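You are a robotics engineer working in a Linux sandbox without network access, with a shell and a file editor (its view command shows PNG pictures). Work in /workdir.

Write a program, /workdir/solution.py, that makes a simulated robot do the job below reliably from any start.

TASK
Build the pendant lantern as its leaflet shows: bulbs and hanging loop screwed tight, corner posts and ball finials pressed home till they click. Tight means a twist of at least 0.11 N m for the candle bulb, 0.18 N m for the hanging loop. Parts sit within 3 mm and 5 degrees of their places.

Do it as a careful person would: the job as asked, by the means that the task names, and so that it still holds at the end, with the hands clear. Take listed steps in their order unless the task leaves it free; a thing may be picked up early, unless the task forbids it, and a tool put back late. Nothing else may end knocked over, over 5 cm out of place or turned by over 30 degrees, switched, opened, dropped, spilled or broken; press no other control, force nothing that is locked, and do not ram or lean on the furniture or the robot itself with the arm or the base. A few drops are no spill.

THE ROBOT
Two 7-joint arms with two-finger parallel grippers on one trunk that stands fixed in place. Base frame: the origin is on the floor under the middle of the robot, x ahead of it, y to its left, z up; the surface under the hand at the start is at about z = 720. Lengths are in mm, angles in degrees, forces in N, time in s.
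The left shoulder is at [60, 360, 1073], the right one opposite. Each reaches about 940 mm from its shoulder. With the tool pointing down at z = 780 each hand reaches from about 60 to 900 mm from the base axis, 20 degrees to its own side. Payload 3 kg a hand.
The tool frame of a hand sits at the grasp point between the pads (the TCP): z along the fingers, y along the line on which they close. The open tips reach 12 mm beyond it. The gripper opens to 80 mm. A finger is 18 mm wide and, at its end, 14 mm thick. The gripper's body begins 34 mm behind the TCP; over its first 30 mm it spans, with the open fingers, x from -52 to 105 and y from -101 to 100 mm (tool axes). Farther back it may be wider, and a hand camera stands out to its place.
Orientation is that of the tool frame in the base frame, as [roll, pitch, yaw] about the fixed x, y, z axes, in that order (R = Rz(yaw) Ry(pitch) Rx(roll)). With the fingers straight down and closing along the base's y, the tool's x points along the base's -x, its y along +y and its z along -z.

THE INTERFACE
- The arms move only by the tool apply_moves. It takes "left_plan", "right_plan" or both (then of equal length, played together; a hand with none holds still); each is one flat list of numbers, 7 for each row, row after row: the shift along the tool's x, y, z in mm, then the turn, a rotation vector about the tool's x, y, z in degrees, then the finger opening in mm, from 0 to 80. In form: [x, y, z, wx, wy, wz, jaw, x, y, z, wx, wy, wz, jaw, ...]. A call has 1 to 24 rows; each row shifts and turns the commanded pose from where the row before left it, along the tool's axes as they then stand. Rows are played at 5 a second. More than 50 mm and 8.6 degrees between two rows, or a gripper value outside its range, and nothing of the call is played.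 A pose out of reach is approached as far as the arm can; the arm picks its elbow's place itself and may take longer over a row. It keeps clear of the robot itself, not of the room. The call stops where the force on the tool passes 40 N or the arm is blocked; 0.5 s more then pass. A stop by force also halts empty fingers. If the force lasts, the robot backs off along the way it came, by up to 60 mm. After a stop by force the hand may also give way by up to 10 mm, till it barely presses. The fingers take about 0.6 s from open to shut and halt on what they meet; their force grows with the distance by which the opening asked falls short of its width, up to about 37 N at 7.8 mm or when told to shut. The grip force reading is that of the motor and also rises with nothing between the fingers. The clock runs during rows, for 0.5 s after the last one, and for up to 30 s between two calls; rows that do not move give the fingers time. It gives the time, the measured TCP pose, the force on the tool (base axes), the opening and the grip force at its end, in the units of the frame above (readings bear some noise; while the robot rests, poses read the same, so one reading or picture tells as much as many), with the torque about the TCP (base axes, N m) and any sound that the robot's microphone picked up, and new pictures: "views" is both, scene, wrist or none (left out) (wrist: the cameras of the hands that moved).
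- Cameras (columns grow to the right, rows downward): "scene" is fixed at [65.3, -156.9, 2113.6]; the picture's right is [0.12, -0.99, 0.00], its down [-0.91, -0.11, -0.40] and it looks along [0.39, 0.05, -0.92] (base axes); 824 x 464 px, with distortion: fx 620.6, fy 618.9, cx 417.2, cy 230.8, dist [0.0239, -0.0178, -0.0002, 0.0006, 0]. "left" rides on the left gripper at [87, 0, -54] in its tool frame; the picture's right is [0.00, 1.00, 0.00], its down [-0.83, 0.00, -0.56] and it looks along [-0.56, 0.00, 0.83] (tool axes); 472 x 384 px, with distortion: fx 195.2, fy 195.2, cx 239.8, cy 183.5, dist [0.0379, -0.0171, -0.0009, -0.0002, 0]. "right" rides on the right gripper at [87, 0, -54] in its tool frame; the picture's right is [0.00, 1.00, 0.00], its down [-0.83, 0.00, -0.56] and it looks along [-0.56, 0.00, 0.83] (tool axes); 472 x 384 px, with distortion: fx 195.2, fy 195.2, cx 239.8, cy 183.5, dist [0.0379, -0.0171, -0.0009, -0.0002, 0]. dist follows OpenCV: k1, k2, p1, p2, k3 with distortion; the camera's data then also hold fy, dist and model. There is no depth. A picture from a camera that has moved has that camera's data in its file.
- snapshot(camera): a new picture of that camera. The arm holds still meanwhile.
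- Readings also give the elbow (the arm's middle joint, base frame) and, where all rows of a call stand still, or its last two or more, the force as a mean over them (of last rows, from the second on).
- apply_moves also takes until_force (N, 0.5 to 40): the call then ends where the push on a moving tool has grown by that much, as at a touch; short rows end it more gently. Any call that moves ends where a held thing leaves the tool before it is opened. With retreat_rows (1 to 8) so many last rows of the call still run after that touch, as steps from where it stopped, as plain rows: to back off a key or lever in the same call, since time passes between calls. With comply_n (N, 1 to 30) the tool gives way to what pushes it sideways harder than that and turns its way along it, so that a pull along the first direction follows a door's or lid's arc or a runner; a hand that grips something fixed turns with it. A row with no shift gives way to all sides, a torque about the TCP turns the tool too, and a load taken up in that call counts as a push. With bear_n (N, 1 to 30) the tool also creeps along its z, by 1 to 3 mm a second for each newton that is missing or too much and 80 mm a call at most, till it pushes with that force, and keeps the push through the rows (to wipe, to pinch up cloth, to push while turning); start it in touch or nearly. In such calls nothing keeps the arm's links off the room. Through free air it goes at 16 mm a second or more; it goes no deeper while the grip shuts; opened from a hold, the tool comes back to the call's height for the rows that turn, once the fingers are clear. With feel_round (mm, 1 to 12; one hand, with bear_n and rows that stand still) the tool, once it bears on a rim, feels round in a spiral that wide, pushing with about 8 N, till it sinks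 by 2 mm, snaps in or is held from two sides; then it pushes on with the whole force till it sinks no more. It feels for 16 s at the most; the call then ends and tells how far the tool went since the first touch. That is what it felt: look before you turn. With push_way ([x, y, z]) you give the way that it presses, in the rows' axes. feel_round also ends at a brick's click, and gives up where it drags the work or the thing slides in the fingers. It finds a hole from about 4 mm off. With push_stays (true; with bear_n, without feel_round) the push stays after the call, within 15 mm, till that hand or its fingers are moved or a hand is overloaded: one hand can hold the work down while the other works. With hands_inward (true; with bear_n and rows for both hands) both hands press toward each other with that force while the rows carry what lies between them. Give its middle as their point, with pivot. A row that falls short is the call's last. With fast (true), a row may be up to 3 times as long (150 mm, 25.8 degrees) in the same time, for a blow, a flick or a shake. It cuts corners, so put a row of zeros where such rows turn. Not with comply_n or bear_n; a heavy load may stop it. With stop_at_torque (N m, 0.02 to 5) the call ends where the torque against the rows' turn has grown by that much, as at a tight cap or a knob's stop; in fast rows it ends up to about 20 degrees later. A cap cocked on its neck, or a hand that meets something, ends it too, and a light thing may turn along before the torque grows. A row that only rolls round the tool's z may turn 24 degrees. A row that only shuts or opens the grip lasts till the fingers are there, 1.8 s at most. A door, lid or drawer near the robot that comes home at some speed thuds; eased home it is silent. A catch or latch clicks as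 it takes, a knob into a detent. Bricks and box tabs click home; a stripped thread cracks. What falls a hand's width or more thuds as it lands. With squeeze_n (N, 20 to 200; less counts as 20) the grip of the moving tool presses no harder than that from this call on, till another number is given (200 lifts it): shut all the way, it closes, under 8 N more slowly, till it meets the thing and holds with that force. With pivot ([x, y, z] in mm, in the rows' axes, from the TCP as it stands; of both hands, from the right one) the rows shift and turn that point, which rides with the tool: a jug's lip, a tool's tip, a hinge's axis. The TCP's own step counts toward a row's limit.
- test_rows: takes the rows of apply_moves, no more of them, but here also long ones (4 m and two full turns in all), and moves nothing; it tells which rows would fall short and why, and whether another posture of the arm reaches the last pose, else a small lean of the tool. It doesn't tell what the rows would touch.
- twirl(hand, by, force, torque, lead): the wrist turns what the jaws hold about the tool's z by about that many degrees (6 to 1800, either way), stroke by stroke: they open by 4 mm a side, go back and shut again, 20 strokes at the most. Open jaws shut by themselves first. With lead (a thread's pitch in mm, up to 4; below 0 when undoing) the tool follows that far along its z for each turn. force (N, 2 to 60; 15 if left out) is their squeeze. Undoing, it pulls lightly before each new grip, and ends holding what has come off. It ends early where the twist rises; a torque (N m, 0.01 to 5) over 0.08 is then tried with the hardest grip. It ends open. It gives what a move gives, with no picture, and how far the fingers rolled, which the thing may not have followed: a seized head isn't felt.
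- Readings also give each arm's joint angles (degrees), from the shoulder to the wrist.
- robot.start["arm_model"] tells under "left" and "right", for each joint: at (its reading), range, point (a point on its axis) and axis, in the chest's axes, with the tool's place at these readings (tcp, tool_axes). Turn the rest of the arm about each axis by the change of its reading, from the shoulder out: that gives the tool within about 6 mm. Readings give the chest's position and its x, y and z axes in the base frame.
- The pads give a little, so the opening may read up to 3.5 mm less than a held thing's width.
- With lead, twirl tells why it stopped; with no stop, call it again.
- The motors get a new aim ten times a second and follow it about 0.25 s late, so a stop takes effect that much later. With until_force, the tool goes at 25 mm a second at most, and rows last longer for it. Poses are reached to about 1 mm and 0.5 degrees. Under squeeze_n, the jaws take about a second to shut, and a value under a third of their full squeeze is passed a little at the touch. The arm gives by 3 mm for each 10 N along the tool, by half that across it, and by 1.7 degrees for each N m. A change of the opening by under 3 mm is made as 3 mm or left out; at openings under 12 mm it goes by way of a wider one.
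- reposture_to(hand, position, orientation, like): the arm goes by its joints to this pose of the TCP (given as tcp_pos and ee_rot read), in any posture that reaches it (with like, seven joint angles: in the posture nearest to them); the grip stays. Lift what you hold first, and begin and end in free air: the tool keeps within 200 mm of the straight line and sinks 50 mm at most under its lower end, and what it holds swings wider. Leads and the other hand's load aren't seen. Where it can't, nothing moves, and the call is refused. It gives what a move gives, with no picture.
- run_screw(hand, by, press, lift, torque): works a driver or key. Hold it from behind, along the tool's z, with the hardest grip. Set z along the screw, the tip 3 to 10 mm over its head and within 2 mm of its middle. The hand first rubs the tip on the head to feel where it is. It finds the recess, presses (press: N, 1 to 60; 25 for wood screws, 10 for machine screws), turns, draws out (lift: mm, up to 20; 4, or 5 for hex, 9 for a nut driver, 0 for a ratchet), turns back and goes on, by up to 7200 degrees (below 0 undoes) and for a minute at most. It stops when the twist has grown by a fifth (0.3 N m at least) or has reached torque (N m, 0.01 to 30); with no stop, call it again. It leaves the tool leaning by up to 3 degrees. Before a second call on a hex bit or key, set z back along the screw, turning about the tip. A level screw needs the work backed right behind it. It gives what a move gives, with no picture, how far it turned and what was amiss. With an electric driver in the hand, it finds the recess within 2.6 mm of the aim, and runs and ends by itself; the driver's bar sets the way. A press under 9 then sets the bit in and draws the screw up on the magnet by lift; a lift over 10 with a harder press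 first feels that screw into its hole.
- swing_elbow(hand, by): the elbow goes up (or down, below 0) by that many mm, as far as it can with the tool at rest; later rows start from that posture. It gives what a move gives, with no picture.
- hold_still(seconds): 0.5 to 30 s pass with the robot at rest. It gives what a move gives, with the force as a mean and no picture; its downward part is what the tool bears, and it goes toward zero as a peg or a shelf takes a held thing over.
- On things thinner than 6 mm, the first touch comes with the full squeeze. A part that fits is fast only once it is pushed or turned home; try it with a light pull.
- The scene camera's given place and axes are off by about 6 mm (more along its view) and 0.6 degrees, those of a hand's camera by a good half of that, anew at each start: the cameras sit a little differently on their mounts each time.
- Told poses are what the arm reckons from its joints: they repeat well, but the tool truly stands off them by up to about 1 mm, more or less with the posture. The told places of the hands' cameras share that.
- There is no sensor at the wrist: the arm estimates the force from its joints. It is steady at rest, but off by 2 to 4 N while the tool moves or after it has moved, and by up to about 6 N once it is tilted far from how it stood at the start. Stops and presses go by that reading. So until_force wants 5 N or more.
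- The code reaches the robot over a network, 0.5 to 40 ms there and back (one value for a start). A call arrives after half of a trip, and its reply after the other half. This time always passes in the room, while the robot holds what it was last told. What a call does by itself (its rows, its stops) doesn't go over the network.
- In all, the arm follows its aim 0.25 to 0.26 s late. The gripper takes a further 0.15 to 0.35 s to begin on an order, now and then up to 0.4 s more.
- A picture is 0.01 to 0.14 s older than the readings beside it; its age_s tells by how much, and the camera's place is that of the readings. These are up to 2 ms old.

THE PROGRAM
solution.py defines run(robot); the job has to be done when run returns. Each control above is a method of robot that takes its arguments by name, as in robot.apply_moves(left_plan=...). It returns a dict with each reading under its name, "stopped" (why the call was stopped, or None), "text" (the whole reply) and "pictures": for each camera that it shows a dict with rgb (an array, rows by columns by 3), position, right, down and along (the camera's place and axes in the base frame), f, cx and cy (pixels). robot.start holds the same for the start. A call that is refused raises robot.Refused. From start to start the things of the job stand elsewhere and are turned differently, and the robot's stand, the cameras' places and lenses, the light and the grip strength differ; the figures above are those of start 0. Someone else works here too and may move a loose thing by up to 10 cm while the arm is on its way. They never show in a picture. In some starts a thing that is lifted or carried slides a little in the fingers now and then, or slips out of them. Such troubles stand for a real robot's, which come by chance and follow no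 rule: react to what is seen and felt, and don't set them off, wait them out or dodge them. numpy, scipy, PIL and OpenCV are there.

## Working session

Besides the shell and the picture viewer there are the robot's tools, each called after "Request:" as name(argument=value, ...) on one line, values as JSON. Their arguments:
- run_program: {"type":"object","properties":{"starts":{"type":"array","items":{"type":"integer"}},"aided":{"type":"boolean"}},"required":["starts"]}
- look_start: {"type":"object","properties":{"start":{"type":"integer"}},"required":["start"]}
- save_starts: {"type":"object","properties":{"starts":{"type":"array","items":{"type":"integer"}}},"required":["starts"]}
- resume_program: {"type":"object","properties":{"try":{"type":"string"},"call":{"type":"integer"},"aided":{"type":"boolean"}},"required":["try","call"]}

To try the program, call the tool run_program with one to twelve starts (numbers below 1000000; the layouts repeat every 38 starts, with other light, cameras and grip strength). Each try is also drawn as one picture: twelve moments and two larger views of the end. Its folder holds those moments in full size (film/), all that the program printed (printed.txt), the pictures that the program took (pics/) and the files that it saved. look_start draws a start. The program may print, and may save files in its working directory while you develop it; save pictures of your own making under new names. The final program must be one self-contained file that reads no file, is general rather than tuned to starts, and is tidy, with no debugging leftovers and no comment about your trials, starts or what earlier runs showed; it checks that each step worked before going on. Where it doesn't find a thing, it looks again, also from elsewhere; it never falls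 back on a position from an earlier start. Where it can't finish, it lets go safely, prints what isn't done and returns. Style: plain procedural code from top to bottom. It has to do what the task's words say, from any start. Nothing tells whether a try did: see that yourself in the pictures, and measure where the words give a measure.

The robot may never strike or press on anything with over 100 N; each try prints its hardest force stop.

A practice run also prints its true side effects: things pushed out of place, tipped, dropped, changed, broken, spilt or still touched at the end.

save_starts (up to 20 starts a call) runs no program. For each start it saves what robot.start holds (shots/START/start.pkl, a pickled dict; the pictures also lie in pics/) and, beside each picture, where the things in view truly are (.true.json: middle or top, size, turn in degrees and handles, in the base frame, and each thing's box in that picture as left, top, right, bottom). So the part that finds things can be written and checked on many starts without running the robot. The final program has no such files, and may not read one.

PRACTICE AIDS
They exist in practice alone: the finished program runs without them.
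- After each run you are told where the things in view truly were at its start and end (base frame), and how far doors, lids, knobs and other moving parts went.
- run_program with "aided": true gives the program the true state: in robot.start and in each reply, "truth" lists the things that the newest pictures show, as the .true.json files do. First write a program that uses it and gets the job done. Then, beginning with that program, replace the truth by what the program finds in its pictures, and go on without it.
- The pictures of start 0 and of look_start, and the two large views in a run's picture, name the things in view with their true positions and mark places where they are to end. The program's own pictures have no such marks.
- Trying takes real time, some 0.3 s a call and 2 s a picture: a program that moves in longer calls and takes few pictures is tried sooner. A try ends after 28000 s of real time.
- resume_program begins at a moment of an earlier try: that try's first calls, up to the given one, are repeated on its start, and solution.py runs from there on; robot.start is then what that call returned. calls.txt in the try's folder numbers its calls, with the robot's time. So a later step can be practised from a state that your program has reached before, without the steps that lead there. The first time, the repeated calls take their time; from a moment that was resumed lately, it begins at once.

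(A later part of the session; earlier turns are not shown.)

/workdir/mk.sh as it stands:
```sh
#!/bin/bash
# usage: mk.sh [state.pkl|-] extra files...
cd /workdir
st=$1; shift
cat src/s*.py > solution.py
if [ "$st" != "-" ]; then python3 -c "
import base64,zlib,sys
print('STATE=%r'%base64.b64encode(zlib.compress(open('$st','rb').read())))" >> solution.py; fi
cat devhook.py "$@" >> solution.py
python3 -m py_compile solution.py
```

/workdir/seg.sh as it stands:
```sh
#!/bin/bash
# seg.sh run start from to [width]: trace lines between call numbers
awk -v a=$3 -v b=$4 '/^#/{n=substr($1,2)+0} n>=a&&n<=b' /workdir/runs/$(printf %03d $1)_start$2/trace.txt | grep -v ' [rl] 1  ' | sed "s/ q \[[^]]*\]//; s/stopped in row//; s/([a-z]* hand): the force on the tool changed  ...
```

View /workdir/runs/050_start125/film.png

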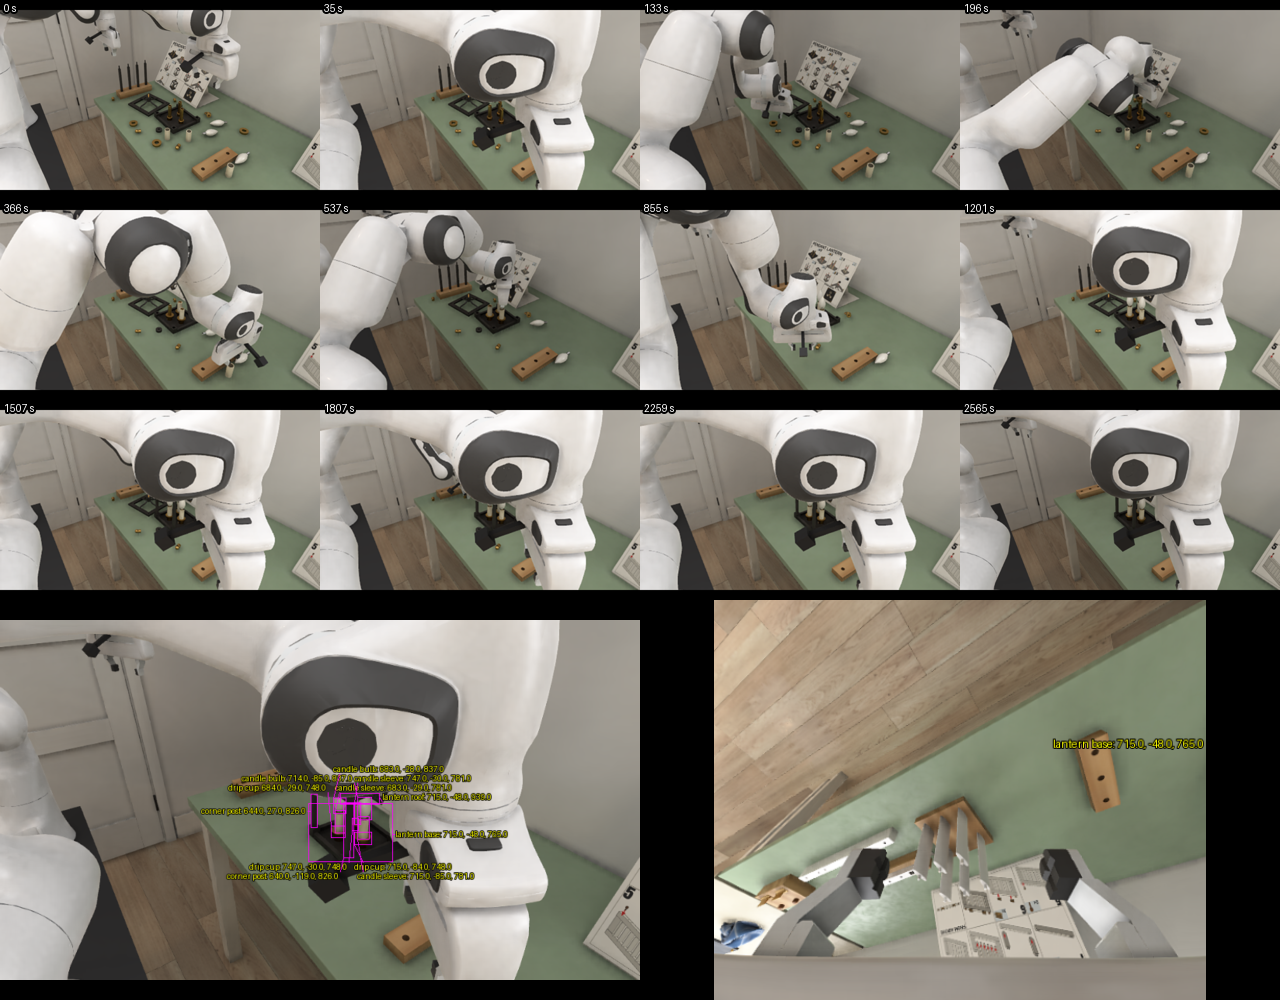

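```bash
cd /workdir; head -5 runs/050_start125/calls.txt; awk '$1>=690' runs/050_start125/calls.txt | awk '{printf "%s:%.0f:%s ", $1,$2,substr($4,1,2)}' | cut -c1-5000; echo; grep -v "apply_moves$\|snapshot$" runs/050_start127/calls.txt | awk '{printf "%s:%.0f:%s ", $1,$2,$4 $5 $6 $7}' | cut -c1-2500; find runs -name "pics.pkl" | wc -l; find runs -name pics -type d | head -30
```

```text
1 1.3 s apply_moves
2 2.0 s apply_moves
3 3.3 s apply_moves
4 4.6 s apply_moves
5 7.3 s apply_moves
690:1630:sn 691:1631:ap 692:1631:ap 693:1633:ap 694:1635:ap 695:1636:ap 696:1638:ap 697:1639:ap 698:1639:sn 699:1674:ap 700:1678:ap 701:1679:ap 702:1679:sn 703:1680:ap 704:1681:ap 705:1683:ap 706:1685:ap 707:1698:ap 708:1699:ap 709:1699:sn 710:1708:ap 711:1711:ap 712:1712:ap 713:1712:sn 714:1713:ap 715:1713:ap 716:1713:sn 717:1715:ap 718:1715:ap 719:1715:sn 720:1716:ap 721:1717:ap 722:1719:ap 723:1720:ap 724:1720:ap 725:1722:ap 726:1723:ap 727:1724:ap 728:1726:ap 729:1726:ap 730:1727:ap 731:1729:ap 732:1731:ap 733:1733:ap 734:1737:ap 735:1739:ap 736:1744:ap 737:1746:ap 738:1748:ap 739:1748:ap 740:1748:sn 741:1775:ap 742:1779:ap 743:1780:ap 744:1780:sn 745:1781:ap 746:1782:ap 747:1784:ap 748:1786:ap 749:1807:ap 750:1807:ap 751:1807:sn 752:1817:ap 753:1821:ap 754:1822:ap 755:1822:sn 756:1823:ap 757:1824:ap 758:1824:sn 759:1825:ap 760:1826:ap 761:1826:sn 762:1826:ap 763:1827:ap 764:1829:ap 765:1830:ap 766:1832:ap 767:1838:ap 768:1839:ap 769:1844:ap 770:1846:ap 771:1848:ap 772:1849:ap 773:1849:sn 774:1858:ap 775:1860:re 776:1864:ap 777:1865:ap 778:1865:sn 779:1866:ap 780:1867:ap 781:1869:ap 782:1870:ap 783:1891:ap 784:1892:ap 785:1892:sn 786:1897:ap 787:1897:ap 788:1897:sn 789:1898:ap 790:1899:ap 791:1899:sn 792:1900:ap 793:1901:ap 794:1901:sn 795:1902:ap 796:1903:ap 797:1905:ap 798:1906:ap 799:1908:ap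 800:1914:ap 801:1915:ap 802:1920:ap 803:1922:ap 804:1924:ap 805:1925:ap 806:1925:sn 807:1930:ap 808:1935:ap 809:1935:ap 810:1935:sn 811:1937:ap 812:1938:ap 813:1940:ap 814:1941:ap 815:1950:ap 816:1951:ap 817:1951:sn 818:1959:ap 819:1964:ap 820:1965:ap 821:1965:sn 822:1967:ap 823:1968:ap 824:1968:sn 825:1969:ap 826:1970:ap 827:1970:sn 828:1971:ap 829:1971:ap 830:1973:ap 831:1975:ap 832:1977:ap 833:1983:ap 834:1988:ap 835:1990:ap 836:1995:ap 837:1997:ap 838:1999:ap 839:1999:ap 840:1999:sn 841:2035:ap 842:2036:ap 843:2038:re 844:2043:ap 845:2044:ap 846:2044:sn 847:2045:ap 848:2046:ap 849:2048:ap 850:2050:ap 851:2055:ap 852:2056:ap 853:2056:sn 854:2064:ap 855:2065:ap 856:2066:ap 857:2066:sn 858:2067:ap 859:2068:ap 860:2068:sn 861:2069:ap 862:2070:ap 863:2070:sn 864:2070:ap 865:2071:ap 866:2073:ap 867:2074:ap 868:2076:ap 869:2078:ap 870:2078:ap 871:2078:sn 872:2110:ap 873:2111:ap 874:2112:ap 875:2116:ap 876:2118:ap 877:2118:ap 878:2118:sn 879:2120:ap 880:2121:ap 881:2121:sn 882:2123:ap 883:2124:ap 884:2124:sn 885:2126:ap 886:2126:ap 887:2126:sn 888:2128:ap 889:2129:ap 890:2129:sn 891:2131:ap 892:2132:ap 893:2132:sn 894:2136:ap 895:2138:ap 896:2140:ap 897:2140:ap 898:2140:sn 899:2142:ap 900:2143:ap 901:2143:sn 902:2145:ap 903:2145:ap 904:2145:sn 905:2147:ap 906:2148:ap 907:2148:sn 908:2150:ap 909:2151:ap 910:2151:sn 911:2153:ap 912:2153:ap 913:2153:sn 914:2185:ap 915:2186:ap 916:2187:ap 917:2191:ap 918:2194:ap 919:2194:ap 920:2194:sn 921:2196:ap 922:2197:ap 923:2197:sn 924:2199:ap 925:2200:ap 926:2200:sn 927:2202:ap 928:2202:ap 929:2202:sn 930:2204:ap 931:2205:ap 932:2205:sn 933:2207:ap 934:2208:ap 935:2208:sn 936:2212:ap 937:2214:ap 938:2214:ap 939:2214:sn 940:2216:ap 941:2217:ap 942:2217:sn 943:2219:ap 944:2220:ap 945:2220:sn 946:2222:ap 947:2222:ap 948:2222:sn 949:2224:ap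 950:2225:ap 951:2225:sn 952:2227:ap 953:2227:ap 954:2227:sn 955:2259:ap 956:2260:ap 957:2261:ap 958:2266:ap 959:2268:ap 960:2270:ap 961:2270:sn 962:2272:ap 963:2272:ap 964:2272:sn 965:2274:ap 966:2275:ap 967:2275:sn 968:2277:ap 969:2278:ap 970:2278:sn 971:2280:ap 972:2280:ap 973:2280:sn 974:2282:ap 975:2283:ap 976:2283:sn 977:2287:ap 978:2289:ap 979:2290:ap 980:2290:sn 981:2292:ap 982:2292:ap 983:2292:sn 984:2294:ap 985:2295:ap 986:2295:sn 987:2297:ap 988:2298:ap 989:2298:sn 990:2300:ap 991:2300:ap 992:2300:sn 993:2302:ap 994:2303:ap 995:2303:sn 996:2334:ap 997:2336:ap 998:2340:ap 999:2343:ap 1000:2344:ap 1001:2344:sn 1002:2346:ap 1003:2347:ap 1004:2347:sn 1005:2349:ap 1006:2350:ap 1007:2350:sn 1008:2352:ap 1009:2352:ap 1010:2352:sn 1011:2354:ap 1012:2355:ap 1013:2355:sn 1014:2357:ap 1015:2358:ap 1016:2358:sn 1017:2362:ap 1018:2364:ap 1019:2365:ap 1020:2365:sn 1021:2366:ap 1022:2367:ap 1023:2367:sn 1024:2369:ap 1025:2370:ap 1026:2370:sn 1027:2372:ap 1028:2372:ap 1029:2372:sn 1030:2374:ap 1031:2375:ap 1032:2375:sn 1033:2377:ap 1034:2378:ap 1035:2378:sn 1036:2409:ap 1037:2410:ap 1038:2415:ap 1039:2416:ap 1040:2417:ap 1041:2417:sn 1042:2419:ap 1043:2420:ap 1044:2420:sn 1045:2422:ap 1046:2423:ap 1047:2423:sn 1048:2425:ap 1049:2425:ap 1050:2425:sn 1051:2427:ap 1052:2428:ap 1053:2428:sn 1054:2430:ap 1055:2431:ap 1056:2431:sn 1057:2435:ap 1058:2436:re 1059:2439:ap 1060:2439:ap 1061:2439:sn 1062:2441:ap 1063:2442:ap 1064:2442:sn 1065:2444:ap 1066:2445:ap 1067:2445:sn 1068:2447:ap 1069:2447:ap 1070:2447:sn 1071:2449:ap 1072:2450:ap 1073:2450:sn 1074:2452:ap 1075:2453:ap 1076:2453:sn 1077:2484:ap 1078:2485:ap 1079:2486:ap 1080:2491:ap 1081:2493:ap 1082:2494:ap 1083:2494:sn 1084:2495:ap 1085:2496:ap 1086:2496:sn 1087:2498:ap 1088:2499:ap 1089:2499:sn 1090:2501:ap 1091:2502:ap 1092:2502:sn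 1093:2503:ap 1094:2504:ap 1095:2504:sn 1096:2506:ap 1097:2507:ap 1098:2

57:89:reposture_to 112:188:reposture_to 127:212:reposture_to 413:727:twirl 416:743:twirl 419:758:twirl 422:774:twirl 425:790:twirl 428:805:twirl 431:826:twirl 434:841:twirl 480:930:twirl 483:946:twirl 486:962:twirl 489:977:twirl 492:993:twirl 495:1009:twirl 498:1028:twirl 501:1044:twirl 538:1122:twirl 541:1138:twirl 544:1153:twirl 547:1169:twirl 550:1184:twirl 553:1200:twirl 556:1220:twirl 559:1235:twirl 618:1330:hold_still 823:1778:hold_still 1120:2484:twirl 1125:2500:twirl 
36
```

```bash
cd /workdir; cat > ends2.py <<'EOF'
import cv2,glob,sys,numpy as np
I=[]
for d in sorted(glob.glob('runs/%03d_*'%int(sys.argv[1]))):
    f=cv2.imread(d+'/film.png');im=cv2.resize(f[400:590,960:1280],(480,285),interpolation=cv2.INTER_CUBIC);cv2.putText(im,d.split('start')[1],(3,50),0,.7,(0,0,255),2);I.append(im)
cv2.imwrite('v/a.png',np.vstack([np.hstack(I[i:i+4]) for i in range(0,len(I),4)]))
EOF
python3 ends2.py 50; awk '$1<690' runs/050_start125/calls.txt | awk '{d=$2-t; t=$2; if ($4=="snapshot") printf "S"; else if (d>14 && $4!="twirl") printf " [%s:%.0f]", $1,$2; else if ($4=="twirl") printf "T"; else printf "."}'; echo; ls -d runs/*_start11 runs/*_start49 runs/*_start87 2>/dev/null; cat runs/*_start11/printed.txt runs/*_start49/printed.txt | cut -c1-100 | tail -20; ls runs/*/pics.pkl | tr '\n' ' '
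```

```text
.......S..S..S..S..S..S...S..S..S..S..S..S [43:65]..S..S..S..S...S..S..S..S [69:133].S......S..S..S..S.......S..S......S..S..S..S.......S..S......S..S..S..S.......S [150:278].S......S..S..S..S.......S [177:324].S......S..S..S..S.......S..S......S...S..S..S.......S [232:435].S......S....S..S..S.........S..T..T..T..T..T..T..T..T...S [291:645]..S............S......S...S..S..S.......S..T..T..T..T..T..T..T..T...S...S......S....S..S..S.............S..T..T..T..T..T..T..T..T...S [425:1062]....S [431:1106]....S..........S..S..S..S..S..S....S..S..S..S..S..S [483:1201]....S..........S..S..S..S..S..S...S..S..S..S..S..S [534:1283]..S [538:1321]...S......S...S..S..S........S..S......S..S..S..S........S...S......S...S..S..S........S..S......S...S..S..S........S [656:1532]..S........... [671:1603]..S......S..S..S..
runs/029_start11
runs/030_start11
runs/032_start11
runs/036_start49
Setback: no loop is within reach.
Setback: no loop is within reach.
Setback: stopped in row 6 (right hand): the held thing left the tool; the commanded pose is now the 
Setback: the cup slipped out of the fingers.
Setback: the lantern is no longer where it was.
Setback: the hand met something on its way to the bulb.
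Setback: the post does not sit right.
Setback: the post does not go onto its place.
Setback: something is in the way of setting the post down.
Setback: something is in the way of setting the post down.
Setback: something is in the way of setting the post down.
Setback: something is in the way of setting the post down.
Setback: something is in the way of setting the post down.
Setback: something is in the way of setting the post down.
Not built in: 3 x post, 1 x roof, 4 x finial, 1 x collar, 1 x loop.
Setback: the post does not sit right.
Setback: stopped in row 3 (left hand): the held thing left the tool; the commanded pose is now the m
The lantern is built.
Setback: a cup is no longer where it was.
The lantern is built.
runs/003_start13/pics.pkl runs/005_start13/pics.pkl runs/006_start13/pics.pkl runs/007_start13/pics.pkl runs/008_start13/pics.pkl runs/009_start13/pics.pkl runs/010_start13/pics.pkl runs/011_start13/pics.pkl runs/012_start13/pics.pkl runs/014_start13/pics.pkl runs/016_start13/pics.pkl runs/017_start13/pics.pkl runs/018_start13/pics.pkl runs/019_start13/pics.pkl runs/020_start13/pics.pkl runs/021_start13/pics.pkl runs/022_start2/pics.pkl runs/023_start0/pics.pkl runs/023_start1/pics.pkl runs/023_start10/pics.pkl runs/023_start5/pics.pkl runs/023_start6/pics.pkl runs/023_start7/pics.pkl runs/023_start8/pics.pkl runs/023_start9/pics.pkl runs/024_start6/pics.pkl runs/026_start6/pics.pkl runs/027_start6/pics.pkl runs/028_start6/pics.pkl runs/031_start3/pics.pkl runs/034_start9/pics.pkl runs/035_start19/pics.pkl runs/037_start19/pics.pkl runs/040_start47/pics.pkl runs/042_start19/pics.pkl runs/048_start60/pics.pkl 
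```

View /workdir/v/a.png

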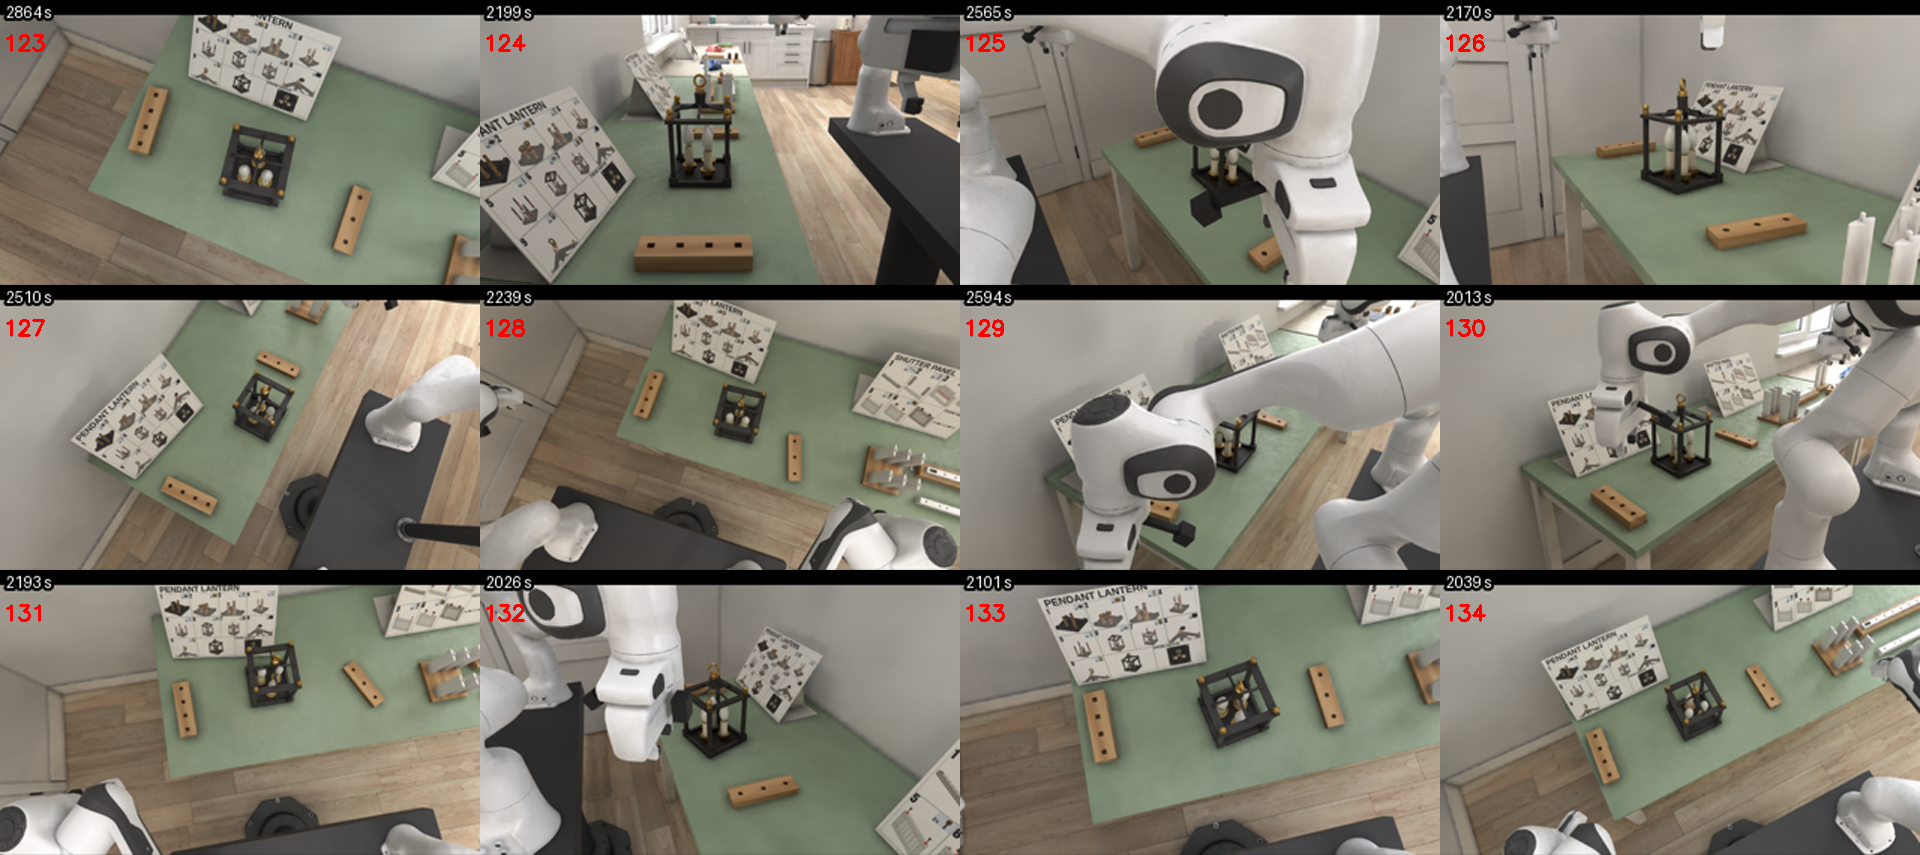

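```bash
cd /workdir; grep -h "PLAN loop\|PUSH\|SETBACK" runs/036_start49/trace.txt runs/032_start11/trace.txt | cut -c1-200; grep -n "PLAN loop" runs/036_start49/trace.txt | head -1; n=$(awk '/^#/{n=substr($1,2)} /^PLAN loop/{print n; exit}' runs/036_start49/trace.txt); ./seg.sh 36 49 $n $((n+14)) 200; grep CHECKPOINT runs/036_start49/trace.txt | tr '\n' ' '; cat src/s3_parts.py
```

```text
SETBACK a cup is no longer where it was ['build', 'build_in', 'bring', 'transfer', 'take', 'look_again']
PLAN loop right [ 866.  -129.2  734.9] tilt 103.5 dir 56 yaw 145.8 pick [ 55.8 -26.5   0. ] to [ 520.  -153.3  734.8] [ 90.  -26.4  -0. ]
PLAN loop right [ 520.  -153.3  734.8] tilt 103.6 dir 90 yaw 180.0 pick [90.  48.6 -0. ] to [715.  -46.1 973.5] [ 89.4 -55.   -0. ]
PLAN loop right [ 864.4 -129.4  734.9] tilt 103.5 dir 54 yaw 143.6 pick [ 53.6 -26.5   0. ] to [ 663.5 -233.5  734.8] [-45.  -26.4  -0. ]
SETBACK the post does not sit right ['build', 'build_in', 'check_seat']
SETBACK stopped in row 3 (left hand): the held thing left the tool; the commanded pose is now the measured one ['build', 'build_in', 'bring', 'transfer', 'set_down', 'travel', 'make_way', 'go_if_clear
PLAN loop right [ 666.4 -235.1  734.9] tilt 103.3 dir -49 yaw 41.1 pick [131.1 -13.3  -0. ] to [714.  -47.9 973.5] [149.1  90.   -0. ]
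692:PLAN loop right [ 866.  -129.2  734.9] tilt 103.5 dir 56 yaw 145.8 pick [ 55.8 -26.5   0. ] to [ 520.  -153.3  734.8] [ 90.  -26.4  -0. ]
#484 look 90
 fit base sight_lantern moved [-1.2 0.7 0.2] [-0. -0.1 0.3] agree 0.99 ERR [-0.1 0.4 1.2] tilt 0.1/0.0
 SIGHT base 175 0.99
 fit bulb check_seat moved [0.1 0.6 1.6] [0. 0. -0.] agree 0.97 ERR [0.2 0. 2.6] tilt 0.0/0.0
 SEAT bulb [0. 0.7 1.6] 0.97
PLAN loop right [866. -129.2 734.9] tilt 103.5 dir 56 yaw 145.8 pick [55.8 -26.5 0.] to [520. -153.3 734.8] [90. -26.4 -0.]
#485 t1124 r 24 [848.7 -164.1 831.9] [55.4 -26.5 0.3] F [-1.5 0.7 2.2] w 48.6 0.0 
#486 t1125 r 4 [870.8 -123.2 781.4] [55.4 -26.6 0.1] F [-2. 1.4 0.9] w 48.6 0.0 
#488 look 91
 fit loop look_again moved [-0.2 0.2 -0.] [-0.1 -1.2 0.3] agree 0.59 
 fit loop look_again moved [1.7 2.1 0.] [-0. -1. 0.2] agree 0.06 
#489 t1127 r 4 jaw [870.8 -123.4 781.5] [55.4 -26.6 0.1] F [-2.2 1.5 0.8] w 48.6 0.0 
#491 t1130 r 8 uf10.0} [869.5 -122.5 736.7] [54.6 -26.7 -0.] F [-1.2 0.6 1.1] w 48.6 0.0 
#492 t1132 r 4 jaw [870.3 -122.9 738.7] [54.6 -26.8 -0.1] F [-1.9 -0.4 4.] w 24.5 23.9 
#493 t1133 r 6 [869.5 -122.7 781.1] [54.6 -26.6 0.] F [-1.1 1.4 -0.5] w 24.5 23.6 
#494 t1139 r 24 [538.5 -187. 807.6] [90.1 -26.5 0.] F [-1.1 0.6 0.] w 24.5 24.0 
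#495 t1141 r 4 [519.9 -145.7 783.2] [90.1 -26.5 0.] F [-1.6 0.8 0.7] w 24.5 23.7 
#496 t1144 r 12 uf7.0} [519.4 -145. 739.6] [90.1 -26.6 -0.] F [-0.6 0.5 1.6] w 24.5 24.1 12 FORCE 
#497 t1146 r 4 jaw [520.4 -145.5 739.6] [90.1 -26.6 -0.] F [-0.3 0.4 1.4] w 43.5 0.1 
#498 t1147 r 6 [519.8 -145.7 784.2] [90.1 -26.5 -0.] F [-0.7 1. 0.1] w 43.5 0.1 
CHECKPOINT 498 post
PLAN post left [757.8 327. 728.] tilt 0.3 dir 40 yaw -5.3 pick [84.7 35.2 0.2] to [786.8 -120.7 730.] [-180.9 35. -0.]
CHECKPOINT 68 scanned CHECKPOINT 68 surveyed CHECKPOINT 68 cup CHECKPOINT 112 scanned CHECKPOINT 112 surveyed CHECKPOINT 112 cup CHECKPOINT 141 cup CHECKPOINT 169 cup CHECKPOINT 196 sleeve CHECKPOINT 223 sleeve CHECKPOINT 250 sleeve CHECKPOINT 284 bulb CHECKPOINT 310 screw CHECKPOINT 343 bulb CHECKPOINT 395 screw CHECKPOINT 426 bulb CHECKPOINT 453 screw CHECKPOINT 498 post CHECKPOINT 530 post CHECKPOINT 558 post CHECKPOINT 588 post CHECKPOINT 620 roof CHECKPOINT 648 finial CHECKPOINT 682 finial CHECKPOINT 730 finial CHECKPOINT 767 finial CHECKPOINT 815 collar CHECKPOINT 844 loop CHECKPOINT 870 screw 
# ---------------------------------------------------------------- the kit

STEMS = 37.0 * compass(12)[[3, 7, 11], :2]
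CORNERS = 73.0 * np.array([(1, 1), (-1, 1), (-1, -1), (1, -1)])
RACK_SLOTS, RACK_FLOOR, RACK_TOP = (-84.0, -28.0, 28.0, 84.0), 8.0, 36.0
BLOCK_HOLES = (-70.0, 0.0, 70.0)
BULB_GLASS = [(16.5, 7.3), (23, 10.8), (28, 13.7), (38, 16), (47, 16), (63, 12.2), (73, 7.6), (85, 0.6)]
FINIAL_BALL = [(11, 5.2), (13, 7), (16, 8.4), (19, 8.8), (22, 8.4), (25, 7), (26.5, 5.8), (28, 4)]


def unlined(solid):
    return {**solid, "creases": [], "limbs": []}


def base_shape():
    pieces = [box(BLACK, (-84.6, -84.6, 2), (84.6, 84.6, 8))]
    for low, high in ((-83.4, -72), (72, 83.4)):
        pieces += [box(BLACK, (-73, low, 8), (73, high, 16.4)), box(BLACK, (low, -73, 8), (high, 73, 16.4))]
    for x, y in CORNERS:
        pieces += [box(BLACK, (x - 12, y - 12, 8), (x + 12, y + 12, 30.3), 3.0), square_hole(BLACK, x, y, 30.3, 6.4)]
    for x, y in STEMS:
        pieces += [unlined(lathe(BRASS, [(8, 13), (22, 13)], x, y)), lathe(BRASS, [(22, 8.9), (90, 8.9)], x, y),
                   round_hole(BRASS, x, y, 90, 6.4)]
    return shape(*pieces)


def roof_shape():
    pieces = [lathe(BLACK, [(28, 14), (52, 14)]), lathe(BRASS, [(52, 4), (71, 4)])]
    for low, high in ((-85, -63), (63, 85)):
        pieces += [box(BLACK, (-85, low, 0), (85, high, 10)), box(BLACK, (low, -63, 0), (high, 63, 10))]
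    pieces += [round_hole(BLACK, x, y, 10, 3.7) for x, y in CORNERS]
    for way in compass(4):
        rib = [way * out + UP * z for out, z in ((72, 11.7), (57, 17.6), (42, 19), (27, 22), (12, 31.7))]
        pieces += [rod(BLACK, a, b, 4) for a, b in zip(rib, rib[1:])]
    return shape(*pieces)


def loop_shape():
    ring = compass(18)[:, [0, 2, 1]] * 14.7 + 30.6 * UP
    return shape(lathe(BRASS, [(0, 12.2), (11, 12.2)]), round_hole(BRASS, 0, 0, 0, 4.2, -1),
                 *[rod(BRASS, a, b, 2.9) for a, b in zip(ring, np.roll(ring, 1, axis=0))])


def tube_shape(colour, foot, top, height, bore):
    return shape(lathe(colour, [(0, foot), (height, top)]), round_hole(colour, 0, 0, height, bore),
                 round_hole(colour, 0, 0, 0, bore, -1))


SHAPES = {
    "base": base_shape(),
    "roof": roof_shape(),
    "loop": loop_shape(),
    "finial": shape(lathe(BRASS, [(0, 8.15), (10.4, 8.15)]), lathe(BRASS, FINIAL_BALL), round_hole(BRASS, 0, 0, 0, 3.1, -1)),
    "cup": tube_shape(BRASS, 19.1, 21.1, 12.2, 9.8),
    "sleeve": tube_shape(WHITE, 12, 12, 55, 9.7),
    "collar": tube_shape(BLACK, 15.1, 15.45, 11.6, 4.4),
    "bulb": shape(lathe(WHITE, [(0.5, 5.4), (16.5, 5.4)]), lathe(WHITE, BULB_GLASS)),
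    "post": shape(box(BLACK, (-6, -6, 0), (6, 6, 175), 3.0), lathe(BLACK, [(175, 3), (192, 3), (194.5, 1.5)])),
    "rack": shape(box(WOOD, (-110, -32, 0), (110, 32, RACK_TOP))),
    "block": shape(box(WOOD, (-100, -28, 0), (100, 28, 24.5)), *[round_hole(WOOD, x, 0, 24.5, 7) for x in BLOCK_HOLES]),
}
FINGER = shape(box(BLACK, (-9, 0, -7), (9, 14.5, 12)),
               piece(WHITE, [(side * 10, y, z) for side in (-1, 1)
                             for y, z in ((9, -6), (17, -6), (16, -22), (27, -22), (13, -36), (27, -36))]))
PALM = shape(box(WHITE, (-20, -102, -100), (20, 102, -34)))


def gripper_at(tool, jaw):
    return [(PALM, tool), (FINGER, tool @ shift(y=jaw / 2)), (FINGER, tool @ turn(z=180) @ shift(y=jaw / 2))]
```

View /workdir/runs/050_start129/film.png

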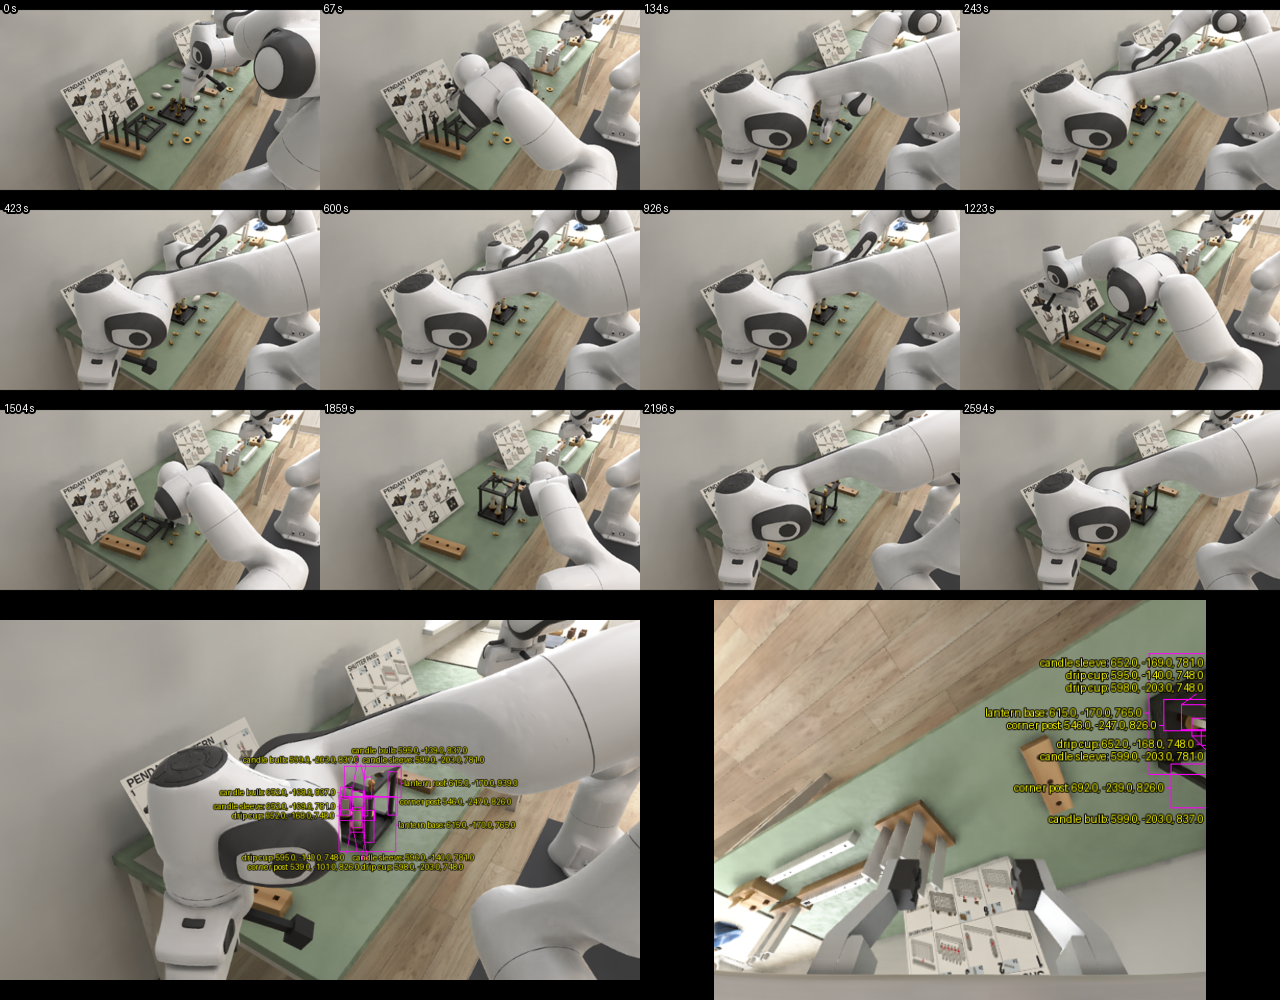

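```bash
cd /workdir; ./mk.sh -; df -h /workdir | tail -1
```

```text
/dev/vda        252G  2.7G   79G   4% /
```

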